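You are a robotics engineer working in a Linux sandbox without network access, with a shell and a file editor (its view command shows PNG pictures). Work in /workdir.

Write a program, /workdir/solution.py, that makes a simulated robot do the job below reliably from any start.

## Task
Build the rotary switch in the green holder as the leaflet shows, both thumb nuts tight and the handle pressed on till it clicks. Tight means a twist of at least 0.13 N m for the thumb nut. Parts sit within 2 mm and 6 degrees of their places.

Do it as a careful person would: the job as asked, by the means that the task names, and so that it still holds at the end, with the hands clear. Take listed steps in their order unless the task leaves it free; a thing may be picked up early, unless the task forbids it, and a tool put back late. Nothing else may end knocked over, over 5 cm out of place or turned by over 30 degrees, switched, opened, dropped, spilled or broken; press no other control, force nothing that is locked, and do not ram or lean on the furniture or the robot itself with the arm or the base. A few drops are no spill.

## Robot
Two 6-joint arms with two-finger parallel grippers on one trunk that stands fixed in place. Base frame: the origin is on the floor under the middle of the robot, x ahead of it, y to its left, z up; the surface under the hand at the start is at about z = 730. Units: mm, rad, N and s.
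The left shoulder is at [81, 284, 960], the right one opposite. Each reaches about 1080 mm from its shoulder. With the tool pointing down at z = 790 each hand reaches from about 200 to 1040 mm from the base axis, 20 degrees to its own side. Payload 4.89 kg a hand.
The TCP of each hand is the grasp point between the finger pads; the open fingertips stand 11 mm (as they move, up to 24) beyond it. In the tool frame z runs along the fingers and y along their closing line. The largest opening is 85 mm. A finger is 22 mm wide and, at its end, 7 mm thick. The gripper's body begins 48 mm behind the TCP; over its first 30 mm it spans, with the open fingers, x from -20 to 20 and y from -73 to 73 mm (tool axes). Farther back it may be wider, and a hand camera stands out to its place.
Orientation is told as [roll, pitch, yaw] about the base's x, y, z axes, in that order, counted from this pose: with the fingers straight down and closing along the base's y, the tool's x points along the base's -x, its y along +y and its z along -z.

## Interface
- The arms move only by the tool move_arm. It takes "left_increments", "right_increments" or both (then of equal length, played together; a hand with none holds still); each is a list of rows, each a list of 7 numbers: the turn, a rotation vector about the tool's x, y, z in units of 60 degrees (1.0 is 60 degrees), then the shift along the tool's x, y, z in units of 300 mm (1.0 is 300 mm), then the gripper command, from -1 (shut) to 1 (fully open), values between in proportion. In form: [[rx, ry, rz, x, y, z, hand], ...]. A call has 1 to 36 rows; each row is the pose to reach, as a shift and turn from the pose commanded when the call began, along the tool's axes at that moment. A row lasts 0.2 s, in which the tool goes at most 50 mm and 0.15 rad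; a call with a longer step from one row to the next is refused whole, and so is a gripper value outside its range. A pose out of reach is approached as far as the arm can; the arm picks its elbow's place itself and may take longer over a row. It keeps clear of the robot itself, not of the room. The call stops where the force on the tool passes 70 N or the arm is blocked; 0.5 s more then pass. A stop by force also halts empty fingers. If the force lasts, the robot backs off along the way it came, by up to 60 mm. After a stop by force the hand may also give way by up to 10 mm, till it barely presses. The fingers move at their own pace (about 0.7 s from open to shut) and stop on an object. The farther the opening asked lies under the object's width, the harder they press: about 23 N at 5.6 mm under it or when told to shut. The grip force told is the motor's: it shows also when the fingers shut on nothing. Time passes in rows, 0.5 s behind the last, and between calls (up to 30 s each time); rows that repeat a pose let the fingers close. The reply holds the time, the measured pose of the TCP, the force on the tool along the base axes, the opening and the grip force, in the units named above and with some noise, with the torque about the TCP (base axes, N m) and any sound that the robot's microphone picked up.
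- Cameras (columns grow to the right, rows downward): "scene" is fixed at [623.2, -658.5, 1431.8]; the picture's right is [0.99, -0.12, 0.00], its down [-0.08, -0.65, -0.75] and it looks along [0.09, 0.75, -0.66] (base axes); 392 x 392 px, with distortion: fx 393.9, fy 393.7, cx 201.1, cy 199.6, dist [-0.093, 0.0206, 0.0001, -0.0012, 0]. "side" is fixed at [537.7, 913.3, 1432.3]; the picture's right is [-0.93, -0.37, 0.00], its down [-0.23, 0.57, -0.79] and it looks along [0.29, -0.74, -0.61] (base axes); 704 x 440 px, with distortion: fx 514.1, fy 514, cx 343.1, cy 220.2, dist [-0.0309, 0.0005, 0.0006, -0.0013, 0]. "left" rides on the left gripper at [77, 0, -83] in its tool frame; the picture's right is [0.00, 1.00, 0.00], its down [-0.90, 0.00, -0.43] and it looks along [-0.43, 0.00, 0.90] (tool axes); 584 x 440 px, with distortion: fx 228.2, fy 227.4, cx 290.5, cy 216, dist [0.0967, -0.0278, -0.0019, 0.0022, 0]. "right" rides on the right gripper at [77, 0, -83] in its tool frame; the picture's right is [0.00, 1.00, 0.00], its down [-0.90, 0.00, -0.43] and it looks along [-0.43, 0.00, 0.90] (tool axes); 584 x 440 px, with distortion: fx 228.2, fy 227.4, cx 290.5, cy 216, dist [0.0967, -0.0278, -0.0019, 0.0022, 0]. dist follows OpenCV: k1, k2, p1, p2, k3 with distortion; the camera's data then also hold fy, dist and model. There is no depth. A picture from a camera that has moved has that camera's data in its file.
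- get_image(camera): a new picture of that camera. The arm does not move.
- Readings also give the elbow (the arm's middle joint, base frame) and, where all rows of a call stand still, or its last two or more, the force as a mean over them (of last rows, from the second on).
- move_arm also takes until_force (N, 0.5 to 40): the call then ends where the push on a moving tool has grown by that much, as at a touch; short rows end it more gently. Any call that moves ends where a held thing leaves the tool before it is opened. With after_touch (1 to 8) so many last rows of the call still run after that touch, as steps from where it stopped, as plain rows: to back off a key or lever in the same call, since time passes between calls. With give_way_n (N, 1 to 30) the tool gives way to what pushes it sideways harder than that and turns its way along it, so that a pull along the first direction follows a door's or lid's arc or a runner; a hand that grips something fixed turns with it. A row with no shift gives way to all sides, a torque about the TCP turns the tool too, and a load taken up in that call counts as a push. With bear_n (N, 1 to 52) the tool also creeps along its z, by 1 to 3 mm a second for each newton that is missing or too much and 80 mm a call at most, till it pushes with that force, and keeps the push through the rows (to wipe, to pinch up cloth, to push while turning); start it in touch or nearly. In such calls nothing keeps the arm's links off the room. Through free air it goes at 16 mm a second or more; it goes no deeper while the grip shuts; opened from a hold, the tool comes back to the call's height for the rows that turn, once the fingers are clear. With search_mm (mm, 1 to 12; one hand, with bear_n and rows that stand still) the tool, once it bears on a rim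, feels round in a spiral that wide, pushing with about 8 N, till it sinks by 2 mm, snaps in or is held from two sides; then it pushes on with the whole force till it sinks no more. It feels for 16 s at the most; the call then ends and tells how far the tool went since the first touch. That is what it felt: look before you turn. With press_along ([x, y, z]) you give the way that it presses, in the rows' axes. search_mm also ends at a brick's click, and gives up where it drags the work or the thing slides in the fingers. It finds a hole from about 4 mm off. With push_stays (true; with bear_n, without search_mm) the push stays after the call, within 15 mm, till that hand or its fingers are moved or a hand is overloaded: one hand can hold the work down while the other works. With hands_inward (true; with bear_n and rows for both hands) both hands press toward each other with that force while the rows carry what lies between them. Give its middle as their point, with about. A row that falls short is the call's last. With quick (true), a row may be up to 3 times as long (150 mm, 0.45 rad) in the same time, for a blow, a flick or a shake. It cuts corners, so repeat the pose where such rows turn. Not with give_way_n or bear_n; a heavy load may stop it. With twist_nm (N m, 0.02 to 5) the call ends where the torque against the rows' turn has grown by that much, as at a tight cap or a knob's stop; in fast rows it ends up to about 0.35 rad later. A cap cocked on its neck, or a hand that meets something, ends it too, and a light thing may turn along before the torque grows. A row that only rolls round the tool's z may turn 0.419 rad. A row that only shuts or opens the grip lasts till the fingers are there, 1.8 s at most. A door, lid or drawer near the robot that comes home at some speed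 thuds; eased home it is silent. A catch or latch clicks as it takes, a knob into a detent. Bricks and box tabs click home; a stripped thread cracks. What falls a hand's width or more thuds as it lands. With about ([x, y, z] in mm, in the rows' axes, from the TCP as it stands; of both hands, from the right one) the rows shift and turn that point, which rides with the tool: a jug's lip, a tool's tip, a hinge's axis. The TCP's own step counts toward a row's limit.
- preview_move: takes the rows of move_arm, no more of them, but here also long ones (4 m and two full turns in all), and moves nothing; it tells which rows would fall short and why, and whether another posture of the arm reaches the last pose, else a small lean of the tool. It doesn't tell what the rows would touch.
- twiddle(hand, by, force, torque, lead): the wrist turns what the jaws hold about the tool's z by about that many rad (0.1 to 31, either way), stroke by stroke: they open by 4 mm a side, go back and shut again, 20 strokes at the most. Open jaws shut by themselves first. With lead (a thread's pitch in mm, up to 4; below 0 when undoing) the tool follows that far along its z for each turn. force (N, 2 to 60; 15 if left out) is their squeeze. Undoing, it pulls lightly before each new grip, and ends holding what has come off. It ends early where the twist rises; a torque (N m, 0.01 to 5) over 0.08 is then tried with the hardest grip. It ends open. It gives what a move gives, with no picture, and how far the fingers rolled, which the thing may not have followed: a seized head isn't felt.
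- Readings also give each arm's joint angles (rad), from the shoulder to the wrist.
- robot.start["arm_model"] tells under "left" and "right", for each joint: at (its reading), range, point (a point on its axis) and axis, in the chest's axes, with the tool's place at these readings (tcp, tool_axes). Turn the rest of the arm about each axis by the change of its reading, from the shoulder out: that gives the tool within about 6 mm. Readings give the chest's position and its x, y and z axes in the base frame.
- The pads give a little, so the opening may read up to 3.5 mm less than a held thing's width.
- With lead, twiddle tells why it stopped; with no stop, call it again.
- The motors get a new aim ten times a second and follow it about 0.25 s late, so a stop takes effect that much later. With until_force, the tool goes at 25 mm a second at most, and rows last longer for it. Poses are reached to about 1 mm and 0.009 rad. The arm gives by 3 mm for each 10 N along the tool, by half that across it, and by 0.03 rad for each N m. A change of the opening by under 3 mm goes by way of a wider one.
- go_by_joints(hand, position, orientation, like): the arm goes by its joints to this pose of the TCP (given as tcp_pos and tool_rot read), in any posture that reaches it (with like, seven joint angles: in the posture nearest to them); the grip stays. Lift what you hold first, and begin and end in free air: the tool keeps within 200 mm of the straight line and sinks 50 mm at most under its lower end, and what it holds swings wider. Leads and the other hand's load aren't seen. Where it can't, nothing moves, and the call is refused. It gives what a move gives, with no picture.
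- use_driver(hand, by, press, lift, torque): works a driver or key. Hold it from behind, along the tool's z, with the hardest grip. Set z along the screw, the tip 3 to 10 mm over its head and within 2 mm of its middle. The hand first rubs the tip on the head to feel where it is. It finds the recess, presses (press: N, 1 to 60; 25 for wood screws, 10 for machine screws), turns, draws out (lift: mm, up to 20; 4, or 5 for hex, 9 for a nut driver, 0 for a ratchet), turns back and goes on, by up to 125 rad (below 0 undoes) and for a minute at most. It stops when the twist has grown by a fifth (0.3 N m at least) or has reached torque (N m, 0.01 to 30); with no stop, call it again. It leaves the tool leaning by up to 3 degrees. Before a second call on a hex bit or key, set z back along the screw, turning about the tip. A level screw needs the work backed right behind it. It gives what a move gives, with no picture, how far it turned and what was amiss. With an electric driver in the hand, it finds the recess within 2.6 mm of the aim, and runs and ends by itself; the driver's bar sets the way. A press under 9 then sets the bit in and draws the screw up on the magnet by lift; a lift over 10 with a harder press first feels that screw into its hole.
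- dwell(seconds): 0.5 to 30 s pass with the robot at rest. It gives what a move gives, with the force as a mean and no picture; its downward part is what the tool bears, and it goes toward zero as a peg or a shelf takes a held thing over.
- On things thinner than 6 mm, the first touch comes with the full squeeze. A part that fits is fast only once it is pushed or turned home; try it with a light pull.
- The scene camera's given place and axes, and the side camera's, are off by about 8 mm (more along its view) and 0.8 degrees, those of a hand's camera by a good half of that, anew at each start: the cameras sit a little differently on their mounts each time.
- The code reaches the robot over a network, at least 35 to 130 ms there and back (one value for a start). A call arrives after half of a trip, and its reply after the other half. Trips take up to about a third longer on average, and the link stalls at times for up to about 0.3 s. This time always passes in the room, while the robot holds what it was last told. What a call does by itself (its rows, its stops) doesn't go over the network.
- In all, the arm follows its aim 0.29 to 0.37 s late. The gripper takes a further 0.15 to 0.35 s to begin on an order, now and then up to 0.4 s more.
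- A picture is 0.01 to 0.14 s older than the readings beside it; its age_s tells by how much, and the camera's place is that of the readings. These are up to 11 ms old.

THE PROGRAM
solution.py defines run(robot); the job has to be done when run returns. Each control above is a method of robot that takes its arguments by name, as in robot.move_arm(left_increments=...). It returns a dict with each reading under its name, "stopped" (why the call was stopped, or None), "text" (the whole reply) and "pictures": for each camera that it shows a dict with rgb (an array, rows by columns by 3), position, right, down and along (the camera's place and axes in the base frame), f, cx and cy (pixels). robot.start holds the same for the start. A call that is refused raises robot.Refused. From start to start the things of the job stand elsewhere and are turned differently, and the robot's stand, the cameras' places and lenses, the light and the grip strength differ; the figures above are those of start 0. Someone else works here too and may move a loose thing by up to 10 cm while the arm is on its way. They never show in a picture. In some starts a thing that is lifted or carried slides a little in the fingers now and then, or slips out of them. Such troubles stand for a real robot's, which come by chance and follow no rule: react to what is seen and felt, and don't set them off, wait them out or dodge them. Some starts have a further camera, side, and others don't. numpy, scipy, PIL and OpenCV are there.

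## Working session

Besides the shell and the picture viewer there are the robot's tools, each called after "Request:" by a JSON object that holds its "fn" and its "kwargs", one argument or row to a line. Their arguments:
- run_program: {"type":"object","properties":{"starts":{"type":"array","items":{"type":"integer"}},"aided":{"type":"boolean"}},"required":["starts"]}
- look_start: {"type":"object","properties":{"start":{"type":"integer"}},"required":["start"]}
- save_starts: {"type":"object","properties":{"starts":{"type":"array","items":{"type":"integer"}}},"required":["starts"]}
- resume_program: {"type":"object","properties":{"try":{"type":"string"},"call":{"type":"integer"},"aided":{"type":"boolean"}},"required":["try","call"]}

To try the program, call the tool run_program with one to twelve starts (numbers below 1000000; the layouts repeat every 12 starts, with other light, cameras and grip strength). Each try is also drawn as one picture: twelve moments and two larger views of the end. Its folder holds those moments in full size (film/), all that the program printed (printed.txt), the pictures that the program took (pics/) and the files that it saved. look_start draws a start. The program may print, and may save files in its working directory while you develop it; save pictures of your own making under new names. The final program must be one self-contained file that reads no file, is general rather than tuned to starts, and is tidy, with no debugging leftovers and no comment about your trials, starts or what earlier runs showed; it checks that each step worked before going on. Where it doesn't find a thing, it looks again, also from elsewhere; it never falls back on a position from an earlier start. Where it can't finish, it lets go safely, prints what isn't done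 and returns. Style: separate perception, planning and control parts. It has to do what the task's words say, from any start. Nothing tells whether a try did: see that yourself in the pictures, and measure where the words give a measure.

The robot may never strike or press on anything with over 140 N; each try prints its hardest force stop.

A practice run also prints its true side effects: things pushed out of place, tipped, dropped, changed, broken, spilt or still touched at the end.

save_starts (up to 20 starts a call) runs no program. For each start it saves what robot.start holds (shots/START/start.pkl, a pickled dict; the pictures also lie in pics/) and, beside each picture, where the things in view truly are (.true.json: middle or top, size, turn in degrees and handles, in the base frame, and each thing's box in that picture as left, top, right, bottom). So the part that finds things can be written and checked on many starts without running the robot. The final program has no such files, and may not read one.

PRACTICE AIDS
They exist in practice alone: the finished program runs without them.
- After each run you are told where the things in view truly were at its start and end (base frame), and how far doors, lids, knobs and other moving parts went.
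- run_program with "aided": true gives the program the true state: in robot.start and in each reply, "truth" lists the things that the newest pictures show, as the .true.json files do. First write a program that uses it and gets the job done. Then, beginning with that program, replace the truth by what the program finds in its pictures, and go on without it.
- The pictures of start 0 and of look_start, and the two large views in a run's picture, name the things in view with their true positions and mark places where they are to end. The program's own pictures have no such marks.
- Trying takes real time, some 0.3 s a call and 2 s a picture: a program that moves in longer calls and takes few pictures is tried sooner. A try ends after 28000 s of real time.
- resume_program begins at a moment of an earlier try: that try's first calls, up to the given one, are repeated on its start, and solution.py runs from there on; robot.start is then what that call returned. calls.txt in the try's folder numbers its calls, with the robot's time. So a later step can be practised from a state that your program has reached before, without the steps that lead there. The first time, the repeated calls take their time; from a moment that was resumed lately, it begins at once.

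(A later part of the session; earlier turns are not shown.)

```bash
cd /workdir; cat src/a_head.py src/b_geometry.py src/c_kit.py
```

```text
"""Builds the rotary switch in the green holder, step by step as the leaflet shows.

Sections: geometry, the kit (shapes and steps), perception, planning, control, the job.
Lengths are in mm, angles in rad, forces in N; poses are in the base frame unless named otherwise.
"""
from dataclasses import dataclass
from itertools import islice, product

import cv2
import numpy as np
from scipy.spatial.transform import Rotation


# ======================================================================================
# Geometry
# ======================================================================================

UP = np.array([0.0, 0.0, 1.0])
FINGERS_DOWN = np.diag([-1.0, 1.0, -1.0])
QUARTER = np.pi / 2


def turn(vector):
    """Rotation matrix of a rotation vector."""
    return cv2.Rodrigues(np.asarray(vector, float))[0]


def turn_vector(matrix):
    return Rotation.from_matrix(matrix).as_rotvec()


def about_z(angle):
    c, s = np.cos(angle), np.sin(angle)
    return np.array([[c, -s, 0.0], [s, c, 0.0], [0.0, 0.0, 1.0]])


def wrap(angle, period=2 * np.pi):
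    return (angle + period / 2) % period - period / 2


def norm(vectors):
    return np.linalg.norm(vectors, axis=-1)


def unit(vectors):
    return vectors / np.maximum(norm(vectors), 1e-9)[..., None]


class Pose:
    """A rigid placement: position p and axes R (as columns)."""

    def __init__(self, p=(0, 0, 0), R=None):
        self.p = np.array(p, float)
        self.R = np.eye(3) if R is None else R

    @staticmethod
    def upright(x, y, z, yaw=0.0):
        return Pose((x, y, z), about_z(yaw))

    def __matmul__(self, other):
        return Pose(self.p + self.R @ other.p, self.R @ other.R)

    def inverse(self):
        return Pose(-self.R.T @ self.p, self.R.T)

    def apply(self, points):
        return np.asarray(points) @ self.R.T + self.p

    def local(self, points):
        return (np.asarray(points) - self.p) @ self.R

    def shifted(self, by):
        return Pose(self.p + by, self.R)

    def raised(self, by):
        return self.shifted(UP * by)

    def at_height(self, z):
        return self.raised(z - self.p[2])

    def spun(self, angle, pivot):
        """Turned about the upright line through the pivot."""
        spin = about_z(angle)
        return Pose(pivot + spin @ (self.p - pivot), spin @ self.R)

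    @property
    def yaw(self):
        return np.arctan2(self.R[1, 0], self.R[0, 0])

    @property
    def tilt(self):
        return np.arccos(np.clip(self.R[2, 2], -1, 1))


def distance_between(a, b):
    """The level distance between two poses."""
    return norm((a.p - b.p)[:2])


def close_to(a, b, distance, angle):
    return norm(a.p - b.p) < distance and norm(turn_vector(a.R.T @ b.R)) < angle


def mean_pose(poses):
    return Pose(np.mean([p.p for p in poses], 0), Rotation.from_matrix([p.R for p in poses]).mean().as_matrix())


def tool_axes(yaw, lean=(0.0, 0.0)):
    """Axes of a tool turned by yaw whose fingers then swing from straight down toward lean (x, y)."""
    return turn((lean[1], -lean[0], 0.0)) @ about_z(yaw) @ FINGERS_DOWN


def yaw_and_lean(axes):
    """The inverse of tool_axes."""
    lean = unit(axes[:2, 2]) * np.arccos(np.clip(-axes[2, 2], -1, 1))
    flat = turn((-lean[1], lean[0], 0.0)) @ axes @ FINGERS_DOWN
    return np.arctan2(flat[1, 0], flat[0, 0]), lean


class Kinematics:
    """Reach and wrist range of one arm, from the arm model that the robot reports."""

    MAX_STRETCH = 0.995
    MIN_STRETCH = 0.3

    def __init__(self, model, chest):
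        points = np.array(model['point'], float)
        hinge = np.array(model['axis'][1], float)
        tcp, along = np.array(model['tcp'], float), np.array(model['tool_axes'][2], float)

        def span(a, b):
            return norm(np.cross(b - a, hinge))

        self.shoulder = points[0] + chest
        self.length = span(points[1], points[3]) + span(points[3], points[4])
        self.hand = abs((tcp - points[5]) @ along)
        wrist = tcp - self.hand * along
        self.offset = (wrist - points[0]) @ hinge
        self.knuckle = span(points[4], wrist)
        self.roll_limit = model['range'][6][1] - 0.1

    def _posture(self, pose):
        wrist = pose.p - self.hand * pose.R[:, 2] - self.shoulder
        distance = max(norm(wrist[:2]), abs(self.offset) + 1)
        heading = np.arctan2(wrist[1], wrist[0]) - np.arcsin(self.offset / distance)
        hinge = np.array([-np.sin(heading), np.cos(heading), 0.0])
        outward = unit(np.cross(pose.R[:, 2], hinge))
        stretch = norm(wrist - self.offset * hinge - self.knuckle * outward) / self.length
        roll = np.arctan2(pose.R[:, 1] @ -outward, pose.R[:, 1] @ np.cross(outward, pose.R[:, 2]))
        return heading, stretch, roll

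    def heading(self, pose):
        return self._posture(pose)[0]

    def stretch(self, pose):
        return self._posture(pose)[1]

    def roll(self, pose):
        return self._posture(pose)[2]

    def reaches(self, *poses):
        return all(self.MIN_STRETCH < stretch < self.MAX_STRETCH and abs(roll) < self.roll_limit
                   for _, stretch, roll in map(self._posture, poses))

    def unwound_yaw(self, pose):
        """The tool's yaw, counted so that going evenly between two of them keeps the wrist in range."""
        near = self.heading(pose) + self.roll(pose)
        return near + wrap(yaw_and_lean(pose.R)[0] - near)


# ======================================================================================
# The hand and the kit
# ======================================================================================

TABLE = 730.0
FULL_GAP = 85.0
CAMERA_TILT = np.arctan2(0.43, 0.9028)
CAMERA_IN_TOOL = Pose((76.9, 0.0, -82.75), np.array([[0, -np.cos(CAMERA_TILT), -np.sin(CAMERA_TILT)],
                                                     [1, 0, 0],
                                                     [0, -np.sin(CAMERA_TILT), np.cos(CAMERA_TILT)]]))


def fingertip(gap):
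    """How far the fingertips stand beyond the TCP: they swing on links as the gripper shuts."""
    return np.sqrt(57.5 ** 2 - (37 - (85.4 - gap) / 2) ** 2) - 33


FINGER_BOXES = 5


def hand_boxes(gap):
    """The hand as boxes (low corner, high corner) in the tool frame; each has a mirror image in y."""
    half, tip = gap / 2, fingertip(gap)
    return np.array([
        [(-11, half, tip - 5), (11, half + 7, tip)],
        [(-11, half, tip - 38), (11, half + 13, tip - 5)],
        [(-14, half, tip - 58), (14, half + 31, tip - 38)],
        [(-19.5, 7, -48), (19.5, half + 19, tip - 37)],
        [(-20, 0, -107), (20, 62 + half * 0.28, -48)],
        [(-58, 0, -150), (40, 40, -85)],
        [(40, 0, -130), (98, 28, -78)],
        [(-60, 0, -310), (60, 60, -150)]], float)


@dataclass(frozen=True)
class Prism:
    """An upright block or, if hollow, a recess. Its plan is a rounded rectangle or (radius None) an ellipse."""
    size: tuple
    span: tuple
    radius: float | None = 0.0
    at: tuple = (0.0, 0.0)
    hollow: bool = False
    trust: tuple = (1.0, 0.3, 0.6)      # how well its top edge, foot and flanks show in pictures

    def outline(self, spacing):
        """Points round the plan and their outward normals."""
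        half = np.array(self.size) / 2
        if self.radius is None:
            angles = np.linspace(0, 2 * np.pi, max(8, int(np.pi * half.sum() / spacing)), endpoint=False)
            circle = np.c_[np.cos(angles), np.sin(angles)]
            return circle * half + self.at, unit(circle / half)
        points, normals = [], []
        for quadrant in range(4):
            a, b = half[::-1] if quadrant % 2 else half
            straight = b - max(self.radius, 0.7)
            along = np.linspace(-straight, straight, max(2, int(2 * straight / spacing) + 1))
            count = int(self.radius * QUARTER / spacing)
            angles = (np.arange(count) + 0.5) / max(count, 1) * QUARTER
            arc = np.c_[np.cos(angles), np.sin(angles)]
            flat = about_z(quadrant * QUARTER)[:2, :2].T
            points += [np.c_[np.full(len(along), a), along] @ flat, ((a, b) + (arc - 1) * self.radius) @ flat]
            normals += [np.tile(flat[0], (len(along), 1)), arc @ flat]
        return np.concatenate(points) + self.at, np.concatenate(normals)

    def covers(self, points, margin=0.0):
        """Which points lie within the plan, grown by the margin."""
        x, y = np.abs(points[..., 0] - self.at[0]), np.abs(points[..., 1] - self.at[1])
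        a, b = self.size[0] / 2 + margin, self.size[1] / 2 + margin
        if self.radius is None:
            return (x / a) ** 2 + (y / b) ** 2 <= 1
        r = self.radius
        return np.maximum(x - a + r, 0) ** 2 + np.maximum(y - b + r, 0) ** 2 <= r * r


def recess(size, span, radius=0.0, at=(0.0, 0.0), floor=0.0, rim=1.0):
    return Prism(size, span, radius, at, True, (rim, floor, 0.0))


def mark(size, z, radius=0.0, at=(0.0, 0.0), trust=1.0):
    """Something flat on a face, which shows by its outline only."""
    return Prism(size, (z - 0.01, z), radius, at, True, (trust, 0.0, 0.0))


class Shape:
    """A thing as prisms in its own frame, whose origin is the middle of its underside.

    Its tips are the turns (about x and y, in degrees) with which it may come to rest after a fall.
    Its anchor is the point by whose colour it is then spotted.
    """

    def __init__(self, name, colour, prisms, symmetry=np.pi, tips=(), anchor=None):
        self.name, self.colour, self.prisms, self.symmetry = name, colour, prisms, symmetry
        self.attitudes = [turn(np.radians([x, y, 0])) for x, y in ((0, 0), *tips)]
        self.blocks = [p for p in prisms if not p.hollow]
        self.height = max(p.span[1] for p in self.blocks)
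        self.radius = max(norm(p.outline(1.0)[0]).max() for p in self.blocks)
        self.spacing = float(np.clip(self.radius / 16, 0.9, 3.0))
        rims = [(p, *p.outline(self.spacing), z, trust) for p in prisms
                for z, trust in zip(p.span[::-1], p.trust) if trust]
        self.rim_points = np.concatenate([np.c_[xy, np.full(len(xy), z)] for _, xy, _, z, _ in rims])
        self.rim_tangents = np.concatenate([np.c_[-n[:, 1], n[:, 0], np.zeros(len(n))] for _, _, n, _, _ in rims])
        self.rim_trust = np.concatenate([np.full(len(xy), trust) for _, xy, _, _, trust in rims])
        self.flanks = [(p, p.outline(0.4)[0]) for p in self.blocks if p.trust[2]]
        self.levels = np.unique([z for p in prisms for z in p.span] + list(np.arange(4.0, self.height, 4.0)))
        self.skin = self._skin()
        self.box = np.array([self.skin.min(0), self.skin.max(0)])
        self.middle = self.box.mean(0)
        self.size = self.box[1] - self.box[0]
        self.anchor = self.middle if anchor is None else np.array(anchor, float)
        self.face = self._face()

    @property
    def is_plate(self):
        return self.radius > 25

    def resting_poses(self, place):
        """Its pose in each attitude, with its anchor over the place and its lowest point level with it."""
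        return [Pose(place - (*(axes @ self.anchor)[:2], (self.skin @ axes[2]).min()), axes)
                for axes in self.attitudes]

    def _skin(self):
        """Points over the outside, for keeping clear of it."""
        rings = []
        for block in self.blocks:
            outline = block.outline(3.0)[0]
            for z in np.linspace(*block.span, 2 + int(np.diff(block.span)[0] / (8 if self.is_plate else 4))):
                rings.append(np.c_[outline, np.full(len(outline), z)])
            top = self._grid(block, 8.0)
            rings.append(top[block.covers(top)])
        return np.concatenate(rings)

    def _face(self):
        """Points on the first block's top, away from edges, where its colour shows."""
        block = self.prisms[0]
        top = self._grid(block, self.spacing * 1.3)
        keep = block.covers(top, -1.0)
        for other in self.prisms[1:]:
            if other.span[1] >= block.span[1] > other.span[0] - 0.1 and other.span[1] - other.span[0] > 0.1:
                keep &= ~other.covers(top, 1.0)
        return top[keep]

    @staticmethod
    def _grid(block, step):
        x, y = (np.arange(-int(s / 2 / step), int(s / 2 / step) + 1) * step + c for s, c in zip(block.size, block.at))
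        return np.array([(a, b, block.span[1]) for a, b in product(x, y)])

    def solid(self, points, margin=0.0):
        inside = np.zeros(points.shape[:-1], bool)
        for prism in self.prisms:
            grow = -margin if prism.hollow else margin
            within = (points[..., 2] > prism.span[0]) & (points[..., 2] < prism.span[1]) & prism.covers(points, grow)
            inside = inside & ~within if prism.hollow else inside | within
        return inside

    def hides(self, points, eye, margin=-0.15):
        """Which points this shape hides from the eye; all in its own frame."""
        rays, steepness = unit(eye - points), unit(eye - self.middle)[2]
        levels = np.r_[self.levels - 0.05 * np.sign(steepness), self.levels + 0.4 * np.sign(steepness)]
        lengths = (levels - points[:, 2:]) / np.where(np.abs(rays[:, 2:]) < 1e-3, 1e-3, rays[:, 2:])
        if abs(steepness) < 0.6:
            lengths = np.c_[lengths, np.tile(0.4 * 1.6 ** np.arange(9), (len(points), 1))]
        ahead = (lengths > 0.12) & (lengths < norm(eye - points)[:, None])
        return (self.solid(points[:, None] + lengths[..., None] * rays[:, None], margin) & ahead).any(1)

    def edges(self, eye, up):
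        """Points on the edges that show from the eye, their tangents and how far each is trusted."""
        points, tangents, trust = [self.rim_points], [self.rim_tangents], [self.rim_trust]
        for block, outline in self.flanks:
            to_middle, to_outline = np.array(block.at) - eye[:2], outline - eye[:2]
            if block.covers(eye, 2.0):
                continue
            bearing = np.arctan2(to_outline @ (-to_middle[1], to_middle[0]), to_outline @ to_middle)
            z = np.arange(block.span[0] + 1.5, block.span[1] - 1, self.spacing * (1.5 if up[2] > 0.8 else 1.0))
            for index in (bearing.argmin(), bearing.argmax()):
                points.append(np.c_[np.tile(outline[index], (len(z), 1)), z])
                tangents.append(np.tile(UP, (len(z), 1)))
                trust.append(np.full(len(z), block.trust[2]))
        points, tangents, trust = map(np.concatenate, (points, tangents, trust))
        if up[2] < 0.8:
            trust = np.where(points @ up > (self.skin @ up).min() + 1.5, 1.0, 0.3)
        seen = ~self.hides(points, eye)
        return points[seen], tangents[seen], trust[seen]


@dataclass(eq=False)
class Thing:
    """A shape at a pose, with how strongly the pictures speak for it."""
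    shape: Shape
    pose: Pose
    score: float = 1.0

    @property
    def skin(self):
        return self.pose.apply(self.shape.skin)

    @property
    def middle(self):
        return self.pose.apply(self.shape.middle)

    @property
    def footing(self):
        """The point under its anchor that is level with its lowest point."""
        return np.array([*self.pose.apply(self.shape.anchor)[:2], self.skin[:, 2].min()])

    @property
    def stands_on_table(self):
        return self.pose.tilt < 0.01 and abs(self.pose.p[2] - TABLE) < 0.1

    def hides(self, points, eye, margin):
        return self.shape.hides(self.pose.local(points), self.pose.local(eye), margin)

    def covers(self, points, margin=0.0):
        """Which points lie within its plan."""
        if self.pose.tilt > 0.5:
            return norm((np.asarray(points)[..., None, :] - self.skin)[..., :2]).min(-1) < margin + 4
        return np.any([block.covers(self.pose.local(points), margin) for block in self.shape.blocks], 0)


ROD_OFFSET = 31.0
BRIDGE_OFFSET = 19.0
SIDES = (-1, 1)


def rod_holes(height):
    return [recess((6.1, 6.1), (0, height), None, (s * ROD_OFFSET, 0)) for s in SIDES]


def cam(name, colour, size):
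    return Shape(name, colour, [Prism(size, (0, 10.8), None), recess((10.6, 7.6), (0, 10.8), floor=0.02)],
                 tips=[(90, 0) if size[0] > size[1] else (0, 90)])


def screws(at, z):
    return [mark((6.4, 6.4), z + 0.8, None, (x * at[0], y * at[1]), 0.4) for x in SIDES for y in SIDES]


LEAFLET = Shape('leaflet', 'ivory', [Prism((297, 420), (0, 1), at=(148.5, 0), trust=(1, 0, 0))])
LEAFLET_AXES = turn((0, -np.pi / 3, 0))
HOLDER = Shape('holder', 'green', [Prism((124.5, 99.8), (0, 17.8), 5, trust=(1, 0.1, 0.3)),
                                   recess((77, 57), (10, 17.8), floor=0.3), *screws((54.5, 43), 17.8)])
STAND = Shape('spindle stand', 'green', [Prism((55, 45), (0, 21.8), 5), *screws((19.5, 15.5), 21.8)])
LEANING = ((12, 0), (0, 10))
SPINDLE = Shape('spindle', 'red', [Prism((10, 7), (0, 87.5), trust=(0.5, 0.02, 1.0))],
                tips=((90, 0), (78, 0), (102, 0), (0, 90)), anchor=(0, 0, 82.5))
REAR_PLATE = Shape('rear plate', 'black', [
    Prism((76, 56), (0, 17.8), 4), recess((10.6, 7.5), (8, 17.8)),
    *[Prism((4.6, 4.6), (17.8, 80.5), None, (s * ROD_OFFSET, 0), trust=(0.2, 0, 0.7)) for s in SIDES]], tips=LEANING)
DECK = Shape('deck', 'ivory', [
    Prism((75.8, 56), (0, 14.9), 3.6), *rod_holes(14.9),
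    *[recess((17, 10), (10.5, 14.9), at=(0, s * BRIDGE_OFFSET)) for s in SIDES],
    recess((26, 24.2), (10.5, 14.9), 4), recess((14.8, 12), (0, 10.5), 2)], tips=LEANING)
FRONT_PLATE = Shape('front plate', 'black', [
    Prism((76, 55.8), (0, 10.9), 4), *rod_holes(10.9),
    Prism((19.6, 16.8), (10.9, 17), trust=(0.7, 0.2, 0.3)), recess((14, 11), (0, 17), 2)], tips=LEANING)
MARKING_PLATE = Shape('marking plate', 'yellow', [Prism((40, 52), (0, 7.8), 4), recess((21, 18), (0, 7.8))],
                      tips=((15, 0), (0, 20)))
RED_CAM = cam('red cam', 'red', (23.8, 17))
YELLOW_CAM = cam('yellow cam', 'yellow', (19, 21.8))
BLUE_CAM = cam('blue cam', 'blue', (21.8, 20))
BRIDGE = Shape('bridge', 'contact', [Prism((15.7, 9), (0, 10.6), 1), mark((13.4, 4.6), 11.3, trust=0.8),
                                     *[mark((3.6, 3.6), 11.6, None, (s * 4.8, 0), 0.3) for s in SIDES]],
               tips=((90, 0), (0, 90), (180, 0)))
NUT = Shape('thumb nut', 'brass', [Prism((17.2, 17.2), (3.5, 12), None), mark((5, 5), 12.7, None),
                                   Prism((12.6, 12.6), (0, 3.5), None, trust=(0, 0.1, 0.3)),
                                   mark((5, 5), -0.1, None)], 0, tips=((90, 0), (180, 0)))
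HANDLE = Shape('handle', 'red', [Prism((37, 11.2), (9.3, 25), 3.5, trust=(1, 0.2, 0.6)),
                                 Prism((25.7, 25.7), (0, 9.3), None, trust=(0.6, 0.3, 0.6))],
               tips=((112, 0), (180, 0), (0, 90)))

SPINDLE_IN_STAND = Pose((0, 0, 4))


@dataclass(frozen=True)
class Grip:
    """How the fingers take a part."""
    along: str              # the part's axis along which they close
    width: float
    tip: float              # height of the fingertips over its underside
    offset: float = 0.0     # of the fingers from its middle, across the closing line
    pivot: float = 10.0     # how far behind the fingertips a pitched hand keeps that offset

    def hold(self, pitch=0.0):
        """The tool's pose in the part's frame, with the fingers pitched about the closing line."""
        yaw = QUARTER if self.along == 'x' else 0.0
        across = about_z(yaw)[:, 0]
        axes = tool_axes(yaw, across[:2] * pitch)
        tips = across * (self.offset + self.pivot * np.sin(pitch)) + UP * (self.tip + 11 * abs(np.sin(pitch)))
        return Pose(tips - axes[:, 2] * fingertip(self.width), axes)


FITTING_GRIPS = {       # these leave the fingers room where the part goes
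    REAR_PLATE: [Grip('y', 56, 9.5, pivot=52)],
    SPINDLE: [Grip('x', 10, 66)],
    DECK: [Grip('y', 56, 8.5)],
    RED_CAM: [Grip('y', 17, 5.5)],
    YELLOW_CAM: [Grip('x', 19, 5.5), Grip('y', 21.8, 5.5)],
    BLUE_CAM: [Grip('y', 20, 5.5)],
    BRIDGE: [Grip('x', 16, 5.5, -6.5), Grip('x', 16, 5.5, 6.5)],
    FRONT_PLATE: [Grip('y', 56, 3)],
    NUT: [Grip('y', 17.2, 1.8)],
    MARKING_PLATE: [Grip('y', 52, 2)],
    HANDLE: [Grip('y', 13.0, 11.5)]}


def shifting_grips(shape):
    """Grips that will do for moving a part to another place on the table."""
    if shape in (REAR_PLATE, NUT):
        return FITTING_GRIPS[shape]
    if shape is HANDLE:
        return [*FITTING_GRIPS[shape], Grip('x', 37.5, 13)]
    block = shape.blocks[0]
    tip = max(2.0, block.span[0] + 2, block.span[1] - 12)
    return [Grip('y', block.size[1], tip), Grip('x', block.size[0], tip)]


@dataclass(frozen=True)
class Step:
    """One part of the leaflet. Its seat is in the holder's frame, whose x runs along the line of the rods."""
    name: str
    shape: Shape
    seat: Pose
    entry: float        # the height of its underside at which it first meets the others

    @property
    def waiting_height(self):
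        """Where it is held for a last look before it goes down."""
        return (self.entry if self.shape in (REAR_PLATE, SPINDLE) else SPINDLE_TOP) + 9


SPINDLE_TOP = 103.0
ROD_TOP = 91.0
PLATE_TOP = 84.0
THREAD_START = 88.5         # a nut's underside when it rests on the rod's end
NUT_PITCH = 0.8


def leaflet_steps():
    def step(name, shape, entry, x=0.0, y=0.0, z=0.0, yaw=0.0):
        return Step(name, shape, Pose.upright(x, y, z, yaw), entry)

    steps = [step('rear plate', REAR_PLATE, HOLDER.height, z=10), step('spindle', SPINDLE, 28, z=15)]
    for level, shape in enumerate((RED_CAM, YELLOW_CAM, BLUE_CAM)):
        z = 28 + 15 * level
        steps += [step(f'deck {level + 1}', DECK, SPINDLE_TOP, z=z), step(shape.name, shape, SPINDLE_TOP, z=z + 10.5)]
        steps += [step(f'bridge {2 * level + n + 1}', BRIDGE, z + 15, y=side * BRIDGE_OFFSET, z=z + 10.5)
                  for n, side in enumerate(SIDES)]
    steps.append(step('front plate', FRONT_PLATE, SPINDLE_TOP, z=73))
    steps += [step(f'thumb nut {n + 1}', NUT, ROD_TOP, x=side * ROD_OFFSET, z=THREAD_START)
              for n, side in enumerate(SIDES)]
    return steps + [step('marking plate', MARKING_PLATE, SPINDLE_TOP, z=PLATE_TOP),
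                    step('handle', HANDLE, SPINDLE_TOP, z=92, yaw=QUARTER)]
```

```bash
cd /workdir; cat src/d_perception.py
```

```text
# ======================================================================================
# Perception
# ======================================================================================

class CameraMount:
    """What is learnt about one hand camera."""

    def __init__(self):
        self.told = CAMERA_IN_TOOL      # where the pictures' data put it on the tool
        self.offset = np.zeros(3)       # by how much those data differ from the arm's readings
        self.correction = Pose()        # from its told place to its real one

    def match_readings(self, views, tools):
        """Ties the pictures' camera data to the tool poses that were read with them."""
        axes = Rotation.from_matrix([tool.R.T @ view.told.R for view, tool in zip(views, tools)]).mean()
        rows = np.concatenate([np.c_[np.eye(3), tool.R] for tool in tools])
        spans = np.concatenate([view.told.p - tool.p for view, tool in zip(views, tools)])
        solution = np.linalg.solve(rows.T @ rows + np.diag([0.02, 0.02, 5, 0, 0, 0]), rows.T @ spans)
        self.offset, self.told = solution[:3], Pose(solution[3:], axes.as_matrix())


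class View:
    """One picture with its camera. A hand camera's view also knows the hand, which hides part of it."""

    def __init__(self, picture, mount=None, gap=None):
        self.rgb = picture['rgb'].astype(np.float32)
        self.focal = np.array([picture['f'], picture.get('fy', picture['f'])])
        self.centre = np.array([picture['cx'], picture['cy']])
        self.distortion = np.array(picture.get('dist', np.zeros(5)), float)
        axes = Rotation.from_matrix(np.array([picture[k] for k in ('right', 'down', 'along')], float).T)
        self.told = Pose(picture['position'], axes.as_matrix())
        self.mount, self.gap = mount or CameraMount(), gap
        self.limit = np.array(self.rgb.shape[1::-1]) - 1
        self._directions = None

    @property
    def camera(self):
        return self.told.shifted(-self.mount.offset) @ self.mount.correction

    @property
    def tool(self):
        return self.told.shifted(-self.mount.offset) @ self.mount.told.inverse()

    def project(self, points):
        """Pixels of the points; far outside the picture for those out of view."""
        local = self.camera.local(points)
        depth = np.maximum(local[..., 2], 1e-3)
        x, y = local[..., 0] / depth, local[..., 1] / depth
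        k1, k2, p1, p2, _ = self.distortion
        r2 = x * x + y * y
        gain = 1 + r2 * (k1 + r2 * k2)
        pixels = np.stack([x * gain + 2 * p1 * x * y + p2 * (r2 + 2 * x * x),
                           y * gain + 2 * p2 * x * y + p1 * (r2 + 2 * y * y)], -1) * self.focal + self.centre
        pixels[r2 > 2.6] = -1000
        return pixels

    def slopes(self, points):
        """Pixels of the points, and how they move (2 by 3) with each point."""
        pixels = self.project(points[:, None] + np.r_[np.zeros((1, 3)), np.eye(3) * 0.1])
        return pixels[:, 0], (pixels[:, 1:] - pixels[:, :1]).transpose(0, 2, 1) / 0.1

    def shows(self, points, border=3, cover=()):
        """Which points lie in the picture and are neither behind the hand nor behind the covering things."""
        pixels = self.project(points)
        shown = ((pixels >= border) & (pixels <= self.limit - border)).all(-1)
        for thing in cover:
            shown[shown] = ~thing.hides(points[shown], self.camera.p, 1.0)
        if self.gap is None:
            return shown
        eye = (self.mount.told @ self.mount.correction).p
        rays = self.tool.local(points[shown]) - eye
        rays[np.abs(rays) < 1e-6] = 1e-6
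        boxes = hand_boxes(self.gap)[:FINGER_BOXES] + np.array([[-1.0], [1.0]]) * 0.8
        hidden = np.zeros(len(rays), bool)
        for mirror in SIDES:
            flip = np.array([1, mirror, 1])
            for box in boxes:
                ends = (box[:, None] - eye * flip) / (rays * flip)
                hidden |= ends.min(0).max(1) < np.minimum(ends.max(0).min(1), 1.0)
        shown[shown] = ~hidden
        return shown

    def sample(self, pixels, interpolation=cv2.INTER_LINEAR):
        pixels = pixels.astype(np.float32)
        return cv2.remap(self.rgb, pixels[..., 0], pixels[..., 1], interpolation, borderMode=cv2.BORDER_REPLICATE)

    def colours_at(self, points):
        return self.sample(self.project(points)[None])[0] if len(points) else np.zeros((0, 3))

    def from_above(self, middle, size, step):
        """The level square round middle, redrawn as seen from above: colours, points and where it is seen."""
        offsets = np.arange(-size / 2, size / 2, step)
        points = middle + np.stack([*np.meshgrid(offsets, offsets), np.zeros((len(offsets),) * 2)], -1)
        coarse = self.shows(points[::4, ::4]).astype(np.uint8)
        seen = np.kron(coarse, np.ones((4, 4), np.uint8))[:len(offsets), :len(offsets)]
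        return self.sample(self.project(points)), points, cv2.erode(seen, np.ones((5, 5))) > 0

    @property
    def directions(self):
        if self._directions is None:
            self._directions = edge_directions(self.rgb)
        return self._directions


def log_colour(rgb):
    return np.log(rgb + 25)


def edge_directions(rgb):
    """Per pixel, twice the angle of the colour gradient as a complex number, near 1 in size on clear edges."""
    smooth = cv2.GaussianBlur(log_colour(rgb), (0, 0), 0.7)
    gradient = (cv2.Scharr(smooth, -1, 1, 0) + 1j * cv2.Scharr(smooth, -1, 0, 1)) / 32
    energy = (np.abs(gradient) ** 2).sum(2)
    floor = 0.03 ** 2 + 4 * np.median(energy) + 0.5 * cv2.GaussianBlur(energy, (0, 0), 2.0)
    return ((gradient ** 2).sum(2) / (energy + floor)).astype(np.complex64)


def picture_edges(view, shape, pose, cover=()):
    """The shape's edges that the view shows: points, pixels, their slopes, unit normals and trust."""
    points, tangents, trust = shape.edges(pose.local(view.camera.p), pose.R[2])
    points, tangents = pose.apply(points), tangents @ pose.R.T
    whole, keep = trust.sum(), view.shows(points, cover=cover)
    pixels, slopes = view.slopes(points[keep])
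    tangents = np.einsum('nij,nj->ni', slopes, tangents[keep])
    trust = trust[keep] / whole * np.clip(norm(tangents) / norm(slopes[:, 0]), 0, 1)
    return points[keep], pixels, slopes, unit(tangents)[:, ::-1] * (1, -1), trust


def agreement(views, shape, pose, cover=(), shifts=np.zeros((1, 3))):
    """How well the pictures' edges run along the shape's, for each shift of it: 0 to nearly 1."""
    total, weight = 0.0, 0.0
    for view in views:
        _, pixels, slopes, normals, trust = picture_edges(view, shape, pose, cover)
        moved = pixels[:, :, None].astype(np.float32) + slopes.astype(np.float32) @ shifts.T.astype(np.float32)
        column, row = (np.clip(moved[:, i] + 0.5, 0, view.limit[i]).astype(np.int32) for i in (0, 1))
        wanted = (normals[:, 0] - 1j * normals[:, 1]) ** 2 * trust
        total, weight = total + (wanted.astype(np.complex64) @ view.directions[row, column]).real, weight + trust.sum()
    return total / max(weight, 0.45 * min(len(views), 2))


def score_in(views, shape, pose, cover=()):
    return float(agreement(views, shape, pose, cover)[0])


def search(views, shape, guess, reach, turn_by=np.pi, cover=(), heights=(0,)):
    """Tries all shifts and level turns round the guess. Returns the best pose and its agreement."""
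    pivot = guess.apply(shape.anchor)
    step = max(0.6, 1.1 * min(norm(pivot - view.camera.p) / view.focal[0] for view in views))
    offsets = np.arange(-np.ceil(reach / step), np.ceil(reach / step) + 1) * step
    shifts = np.array(list(product(offsets, offsets, heights)))
    if abs(guess.R[2, 2]) > 0.999:
        turn_by = min(turn_by, shape.symmetry / 2)
    count = int(np.ceil(turn_by * norm((guess.apply(shape.skin) - pivot)[:, :2]).max() / step / 2.2))
    best, best_score = guess, -1.0
    for angle in np.arange(-count, count + 1) * turn_by / max(count, 1):
        pose = guess.spun(angle, pivot)
        scores = agreement(views, shape, pose, cover, shifts)
        if scores.max() > best_score:
            best, best_score = pose.shifted(shifts[scores.argmax()]), scores.max()
    return best, best_score


def measure_edges(view, shape, pose, reach, cover=()):
    """Looks across each edge for its true place. Returns points, px per mm of each, misses in px, weights."""
    points, pixels, slopes, normals, trust = picture_edges(view, shape, pose, cover)
    if not len(points):
        return points, points, trust, trust
    across = np.arange(-reach - 1, reach + 1.01, 0.5)
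    line = pixels[:, None] + across[:, None] * normals[:, None]
    along = (normals[:, ::-1] * (1, -1))[:, None]
    profile = sum(view.sample(line + k * along, cv2.INTER_CUBIC) for k in (-0.8, 0, 0.8)) / 3
    step, across = norm(profile[:, 2:] - profile[:, :-2]), across[2:-2]
    peak = (step[:, 1:-1] >= step[:, 2:]) & (step[:, 1:-1] > step[:, :-2])
    index = (step[:, 1:-1] * peak * np.exp(-(across / reach) ** 2)).argmax(1)
    rows = np.arange(len(points))
    before, at, after = (step[rows, index + k] for k in range(3))
    miss = across[index] + 0.25 * np.clip((before - after) / np.minimum(before - 2 * at + after, -1e-6), -1, 1)
    contrast = np.clip(at / (5 + 0.08 * profile.mean((1, 2))), 0, 1) * peak[rows, index]
    return points, np.einsum('ni,nij->nj', normals, slopes), miss, trust * contrast ** 2


def robust_step(jacobian, miss, weight, spread, so_far, scale):
    """The change of the unknowns that explains the misses best, outliers set aside, given their spreads."""
    change = np.zeros(len(spread))
    stiffness = np.diag(np.asarray(spread, float) ** -2)
    for _ in range(5):
        pull = jacobian.T * (400 * weight / (1 + ((miss - jacobian @ change) / scale) ** 2))
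        change = np.linalg.solve(pull @ jacobian + stiffness, pull @ miss - stiffness @ so_far)
    return change


def pose_jacobian(points, gains, pose):
    """How the misses change as the points shift and turn with the pose, along its own axes."""
    return np.c_[gains @ pose.R, np.cross(points - pose.p, gains) @ pose.R]


def nudged(pose, change):
    return pose @ Pose(change[:3], turn(change[3:]))


FIXED = 1e-5
ON_LEVEL = (5, 5, FIXED, FIXED, FIXED, 0.3)
ANY_WAY = (5, 5, 5, 0.2, 0.2, 0.3)


def refine(views, shape, pose, spread=ON_LEVEL, cover=(), reaches=(2.5, 2, 1.5, 1.5)):
    """Fits the shape's edges to the views; the spreads are along and about the base's axes."""
    total = np.zeros(6)
    for reach in reaches:
        points, gains, miss, weight = map(np.concatenate, zip(*(measure_edges(v, shape, pose, reach, cover)
                                                                for v in views)))
        middle = Pose(pose.apply(shape.middle))
        change = robust_step(pose_jacobian(points, gains, middle), miss, weight, spread, total, reach * 0.3)
        pose, total = nudged(middle, change) @ middle.inverse() @ pose, total + change
    return Thing(shape, pose, score_in(views, shape, pose, cover))


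def adjust_mount(views, pose, measure, scales):
    """Fits the camera's mount and the pose of one fixed thing together to what measure finds in the views."""
    mount = views[0].mount
    spread = (20, 20, FIXED, FIXED, FIXED, 0.3, 8, 8, 8, 0.015, 0.015, 0.015)
    total = np.r_[np.zeros(6), mount.correction.p, turn_vector(mount.correction.R)]
    for scale in scales:
        rows = []
        for view in views:
            points, gains, miss, weight = measure(view, pose, scale)
            rows.append((np.c_[pose_jacobian(points, gains, pose), -pose_jacobian(points, gains, view.camera)],
                         miss, weight))
        change = robust_step(*map(np.concatenate, zip(*rows)), spread, total, scale * 0.3)
        pose, mount.correction = nudged(pose, change[:6]), nudged(mount.correction, change[6:])
        total += change
    return pose


def calibrate(views, shape, pose):
    """Finds the mount of the views' camera from one fixed thing seen from all round.

    Returns the thing's pose and its agreement in each view.
    """
    sightings = {}

    def against_sighting(view, where, _):
        local, wanted, normals, trust = sightings[view]
        pixels, slopes = view.slopes(where.apply(local))
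        gains = np.einsum('ni,nij->nj', normals, slopes)
        return where.apply(local), gains, ((wanted - pixels) * normals).sum(1), trust

    for reach, heights in ((26, (-14, -7, 0, 7, 14)), (6, (-3, 0, 3))):
        for view in views:
            found = [search([view], shape, pose.raised(height), reach, 0.03) for height in heights]
            seen = refine([view], shape, max(found, key=lambda f: f[1])[0], (5, 5, 5, 0.01, 0.01, 0.1))
            points, pixels, _, normals, trust = picture_edges(view, shape, seen.pose)
            sightings[view] = seen.pose.local(points), pixels, normals, trust * max(seen.score, 0.0) ** 2
        pose = adjust_mount(views, pose, against_sighting, (40, 10, 3))
    pose = adjust_mount(views, pose, lambda view, where, reach: measure_edges(view, shape, where, reach),
                        (2.5, 2, 1.5, 1.5))
    return pose, [score_in([view], shape, pose) for view in views]


COLOUR_BOUNDS = {       # least and most of (log red/green, log green/blue, green)
    'red': ((0.25, -0.4, 0), (3.0, 0.5, 255)),
    'yellow': ((-0.15, 0.4, 50), (0.55, 3.0, 255)),
    'brass': ((-0.15, 0.25, 10), (0.7, 3.0, 255)),
    'blue': ((-2.0, -1.5, 20), (-0.08, -0.17, 255)),
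    'green': ((-1.0, -0.1, 20), (0.03, 0.6, 255)),
    'contact': ((-0.15, -0.12, 40), (0.38, 0.75, 255)),
    'ivory': ((-0.18, -0.18, 70), (0.3, 0.4, 255)),
    'black': ((-0.2, -0.25, 0), (0.25, 0.3, 150)),
    'any': ((-3.0, -3.0, 0), (3.0, 3.0, 255))}


def is_colour(rgb, name):
    logs = np.log(rgb + 8)
    values = np.stack([logs[..., 0] - logs[..., 1], logs[..., 1] - logs[..., 2], rgb[..., 1]], -1)
    low, high = COLOUR_BOUNDS[name]
    return ((values >= low) & (values <= high)).all(-1)


def has_its_colour(views, thing, cover=()):
    shape = thing.shape
    face = thing.pose.apply(shape.face if thing.pose.tilt < 0.5 else shape.anchor + np.r_[np.eye(3), -np.eye(3)])
    colours = np.concatenate([view.colours_at(face[view.shows(face, cover=cover)]) for view in views])
    return len(colours) > 0.2 * len(face) and bool(is_colour(np.median(colours, 0), shape.colour))


def strip_credit(views, thing, cover=()):
    """A bridge is a plain block but for the brass strip on its top: how far the colours bear its pose out."""
    if thing.shape is not BRIDGE:
        return 0.0
    normals = np.r_[np.eye(3), -np.eye(3)]
    points, normals = thing.pose.apply(BRIDGE.middle + normals * BRIDGE.size / 2 + UP * 0.4), normals @ thing.pose.R.T
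    facing = np.array([np.maximum((unit(view.camera.p - points) * normals).sum(1) - 0.3, 0)
                       * view.shows(points, cover=cover) for view in views])
    yellowness = np.array([log_colour(view.colours_at(points)) @ (0.5, 0.5, -1) for view in views])
    weights = [facing * (np.arange(6) == 2), facing * (np.arange(6) != 2)]
    if min(weight.sum() for weight in weights) < 0.08:
        return 0.0
    strip, rest = (np.average(yellowness, weights=weight) for weight in weights)
    return float(np.clip(strip - rest - 0.08, -0.1, 0.15))


def contrast(difference):
    """How much a difference of log colours stands out; shade counts less than hue."""
    light = difference.mean(-1, keepdims=True)
    return np.minimum(np.hypot(light[..., 0], 2 * norm(difference - light)), 0.5)


def peaks(values, radius, least, count):
    """Row and column of the highest local maxima."""
    rows, columns = np.nonzero((values >= cv2.dilate(values, np.ones((2 * radius + 1,) * 2))) & (values > least))
    return [(rows[i], columns[i]) for i in np.argsort(-values[rows, columns])[:count]]


def outline_spots(view, shape, middle, size, count):
    """Rough poses within a square at which the outline of the shape's top may lie."""
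    top, step = shape.prisms[0], shape.radius / 22
    colours, points, seen = view.from_above(np.array([*middle[:2], TABLE + top.span[1]]), size, step)
    directions = edge_directions(colours) * seen
    rims = [p.outline(step) for p in shape.prisms if abs(p.span[1] - top.span[1]) < 0.1]
    outline, normals = (np.concatenate(parts) @ (1, 1j) for parts in zip(*rims))
    yaws, scores = np.arange(0, np.pi, np.pi / 32), []
    for spin in np.exp(1j * yaws):
        kernel, cells = np.zeros((47, 47), np.complex64), np.round(outline * spin / step) + 23 + 23j
        np.add.at(kernel, (cells.imag.astype(int), cells.real.astype(int)), (normals * spin) ** 2 / len(outline))
        scores.append(sum(cv2.filter2D(part(directions).copy(), -1, part(kernel).copy(),
                                       borderType=cv2.BORDER_CONSTANT) for part in (np.real, np.imag)))
    scores = np.array(scores)
    return [Pose.upright(*points[cell][:2], TABLE, yaws[scores[:, cell[0], cell[1]].argmax()])
            for cell in peaks(scores.max(0), 8, 0.17, count)]


def specks(view, middle, size, colour='any'):
    """Small things that stand out from the ground within a square: their places and the colours round them."""
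    colours, points, seen = view.from_above(np.array([*middle[:2], TABLE + 7]), size, 1.0)
    small = cv2.resize(colours, None, fx=1 / 3, fy=1 / 3, interpolation=cv2.INTER_AREA).astype(np.uint8)
    ground = cv2.resize(cv2.medianBlur(small, 17), colours.shape[1::-1]).astype(np.float32)
    odd = contrast(log_colour(colours) - log_colour(ground)) * seen * is_colour(colours, colour)
    return [(points[r, c] - UP * 7, colours[max(r - 9, 0):r + 10, max(c - 9, 0):c + 10])
            for r, c in peaks(cv2.GaussianBlur(odd, (0, 0), 5), 7, 0.055, 60)]


def blemishes(views, thing, known):
    """The places on a thing's top that look least like the rest of it."""
    points = thing.pose.apply(thing.shape.face)
    odd, seen = np.zeros((2, len(points)))
    for view in views:
        shown = view.shows(points, cover=[other for other in known if other is not thing])
        if shown.sum() > 20:
            colours = log_colour(view.colours_at(points[shown]))
            odd[shown] += contrast(colours - np.median(colours, 0))
            seen[shown] += 1
    nearness = np.exp(-(norm(points[:, None] - points) / 7) ** 2)
    odd = nearness @ odd / (nearness @ seen + 1.5)
    return spread_out([Pose(points[index]) for index in np.argsort(-odd) if odd[index] > 0.12], 14)[:3]


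def spread_out(poses, distance):
    kept = []
    for pose in poses:
        if all(norm(pose.p - other.p) > distance for other in kept):
            kept.append(pose)
    return kept


def recognise(view, shape, guess, reach, turn_by=np.pi, cover=()):
    """The shape near the guess, or None if the view shows nothing of its form and colour there."""
    pose, score = search([view], shape, guess, reach, turn_by, cover)
    if score < 0.2:
        return None
    thing = refine([view], shape, pose, cover=cover)
    return thing if thing.score > 0.25 and has_its_colour([view], thing) else None


def best_of(things):
    return max(filter(None, things), key=lambda thing: thing.score, default=None)


def without_repeats(things):
    kept = []
    for thing in sorted(things, key=lambda t: -t.score):
        if not any(other.shape is thing.shape and distance_between(other.pose, thing.pose) < 5 for other in kept):
            kept.append(thing)
    return kept


def nearest_views(views, point, known, count):
    views = [view for view in views if view.shows(point[None], 8, known)[0]]
    return sorted(views, key=lambda view: norm(view.camera.p - point))[:count]


def cross_check(views, thing, known=()):
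    """The thing fitted to the nearest views that show it. It scores what the two best of them give."""
    views = nearest_views(views, thing.middle, known, 4)
    if len(views) < 2:
        return Thing(thing.shape, thing.pose, 0.1 + thing.score / 2)
    pose = refine(views, thing.shape, thing.pose, reaches=(2, 1.5)).pose
    return Thing(thing.shape, pose, float(np.mean(sorted(score_in([v], thing.shape, pose) for v in views)[-2:])))


def find_fixture(looks, shape, size, known=()):
    """The holder or the stand, or None. Looks are pairs of a view and the middle of the square to search in it."""
    found = [recognise(view, shape, guess, 10, 0.1) for view, middle in looks
             for guess in outline_spots(view, shape, middle, size, 5)
             if not any(thing.covers(guess.p) for thing in known)]
    best = best_of(cross_check([view for view, _ in looks], thing) for thing in without_repeats(filter(None, found)))
    return best if best and best.score > 0.3 else None


def find_leaflet(views, holder):
    """The leaflet, which leans back somewhere behind the holder."""
    shifts = np.array([(x, y, 0) for x, y in product(np.arange(-15, 15, 1.5), repeat=2)])
    found = []
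    for x, y in product(range(150, 241, 30), range(-150, 151, 30)):
        guess = Pose(holder.p + (x, y, 4.5), LEAFLET_AXES)
        scores = agreement(views, LEAFLET, guess, shifts=shifts)
        found.append(Thing(LEAFLET, guess.shifted(shifts[scores.argmax()]), scores.max()))
    return best_of(found)


def in_the_open(view, point, things, margin):
    """Whether a point on the table is neither under nor behind any of the things."""
    point = (point + UP * 5)[None]
    return not any((thing.covers(point, margin) | thing.hides(point, view.camera.p, margin))[0] for thing in things)


def find_parts(view, shapes, middle, size, known):
    """Sightings of the shapes, standing on the table within a square, clear of the known things.

    Also returns the places of all small things seen there, whatever they are.
    """
    found = []
    for pattern, kinds in ((REAR_PLATE, (DECK, FRONT_PLATE, REAR_PLATE)), (MARKING_PLATE, (MARKING_PLATE,))):
        for guess in outline_spots(view, pattern, middle, size, 6):
            if in_the_open(view, guess.p, known, 0.0):
                found += filter(None, (recognise(view, shape, guess, 7, 0.1) for shape in kinds if shape in shapes))
    large = [*known, *(thing for thing in found if thing.score > 0.42)]
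    places = [(place, colours) for place, colours in specks(view, middle, size) if in_the_open(view, place, large, 5)]
    for place, colours in places:
        for shape in shapes:
            if not shape.is_plate and is_colour(colours, shape.colour).mean() > 0.12:
                found += filter(None, [recognise(view, shape, Pose(place), 5 + shape.radius * 0.35)])
    return found, [place for place, _ in places]


def things_near(things, point, distance):
    return [thing for thing in things if norm((thing.pose.p - point)[:2]) < distance + thing.shape.radius]


def settle_fit(views, shape, pose, cover):
    """The part fitted to the views: in the pose's own attitude, unless it clearly leans."""
    on_table = abs(Thing(shape, pose).footing[2] - TABLE) < 0.1
    resting = refine(views, shape, pose, (5, 5, FIXED if on_table else 3, FIXED, FIXED, 0.3), cover)
    leaning = refine(views, shape, resting.pose, ANY_WAY, cover, (4, 3, 2.5, 2, 1.5, 1.5))
    if leaning.score > resting.score + 0.07 and leaning.footing[2] > TABLE - 2:
        return Thing(shape, leaning.pose, leaning.score - 0.07)
    return resting


def fit_fallen(views, shape, spot, reach, turn_by, known):
    """The part in the attitude that explains the views best, resting near the spot; or None."""
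    cover, found = things_near(known, spot.p, 60), []
    heights = np.arange(-7.5, 7.6, 2.5) if spot.p[2] > TABLE + 0.1 else (0,)
    for guess in shape.resting_poses(spot.p):
        for quarter in range(4 if abs(guess.R[2, 2]) < 0.999 else 2):
            found.append(search(views, shape, guess.spun(spot.yaw + quarter * QUARTER, spot.p), reach, turn_by,
                                cover, heights))
    least = max(0.12, *(score - 0.15 for _, score in found))
    things = [settle_fit(views, shape, pose, cover) for pose, score in found if score > least]
    return best_of(Thing(shape, thing.pose, thing.score + strip_credit(views, thing, cover))
                   for thing in things if has_its_colour(views, thing, cover) or thing.pose.tilt < 0.5 > shape.radius)


def fit_again(views, thing, known):
    """A part of whose place and attitude there is a rough idea, as closer views show it; or None."""
    shape, footing = thing.shape, thing.footing
    level_axis = thing.pose.R[:, np.abs(thing.pose.R[2, :2]).argmin()]
    spot = Pose.upright(*footing[:2], footing[2] if footing[2] > TABLE + 4 else TABLE,
                        np.arctan2(level_axis[1], level_axis[0]))
    return fit_fallen(views, shape, spot, 7, 0.2 if shape.is_plate or shape is SPINDLE else QUARTER / 2, known)


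def find_in_place(views, shape, pose, rise, known):
    """The part where it belongs, or stuck up to rise above that."""
    cover = things_near(known, pose.p, 60)
    found = [search(views, shape, pose.raised(height), 2, 0.1, cover, (-2, 0, 2)) for height in range(0, int(rise) + 1, 6)]
    return settle_fit(views, shape, max(found, key=lambda f: f[1])[0], cover)


def find_fallen(looks, shape, size, known):
    """Rough sightings of a part that may lie in any attitude, on the table or on one of the known things."""
    views, spots = [view for view, _ in looks], []
    for view, middle in looks:
        if shape.is_plate:
            seen = outline_spots(view, shape, middle, size, 4)
        else:
            seen = [Pose(place) for place, _ in specks(view, middle, size, shape.colour)]
        spots += [spot for spot in seen if in_the_open(view, spot.p, known, -10 if shape.is_plate else 1)]
    for thing in known:
        if thing.shape.is_plate and thing.shape is not LEAFLET and not shape.is_plate:
            spots += blemishes(nearest_views(views, thing.middle, (), 3), thing, things_near(known, thing.pose.p, 60))
    found = []
    for spot in spread_out(spots, 6):
        near = nearest_views(views, spot.p + UP * 6, (), 3)
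        if near:
            found.append(fit_fallen(near, shape, spot, 5 + shape.radius * 0.3 if shape.radius < 25 else 10,
                                    0.12 if shape.is_plate else QUARTER / 2, known))
    return without_repeats(filter(None, found))


def identify(view, part, shapes, cover):
    """What a close view shows at the part's place: the part, another of about its size, or None."""
    rivals = [shape for shape in dict.fromkeys(shapes)
              if shape is not part.shape and shape is not SPINDLE and 0.7 < shape.radius / part.shape.radius < 1.4]
    itself = recognise(view, part.shape, part.pose, 4.5, 0.3, cover)
    rival = best_of(recognise(view, shape, part.pose, 4, cover=cover) for shape in rivals)
    if rival and rival.score > max(0.35, itself.score + 0.05 if itself else 0.0):
        return rival
    return itself if itself and itself.score > 0.3 else None


def true_seat(view, step, seat, settled, load):
    """A bridge's seat moves with the deck, which has some play on the rods."""
    if step.shape is not BRIDGE:
        return seat
    deck = next(thing for thing in settled[::-1] if thing.shape is DECK)
    cover = [Thing(load.shape, view.tool @ load.pose), *settled[settled.index(deck) + 1:],
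             *(thing for thing in settled if thing.shape in (REAR_PLATE, SPINDLE))]
    pose, score = refine([view], DECK, deck.pose, (1, 1, FIXED, FIXED, FIXED, 0.02), cover)
    if score < 0.3 or not close_to(pose, deck.pose, 1.8, 0.04):
        return seat
    return pose @ deck.pose.inverse() @ seat


def seated_pose(views, thing, settled):
    """The fitted part as the views show it."""
    pose, score = refine(views, thing.shape, thing.pose, (2, 2, 1, 0.03, 0.03, 0.05), settled, (3, 2, 1.5, 1.5))
    return Thing(thing.shape, pose, score)
```

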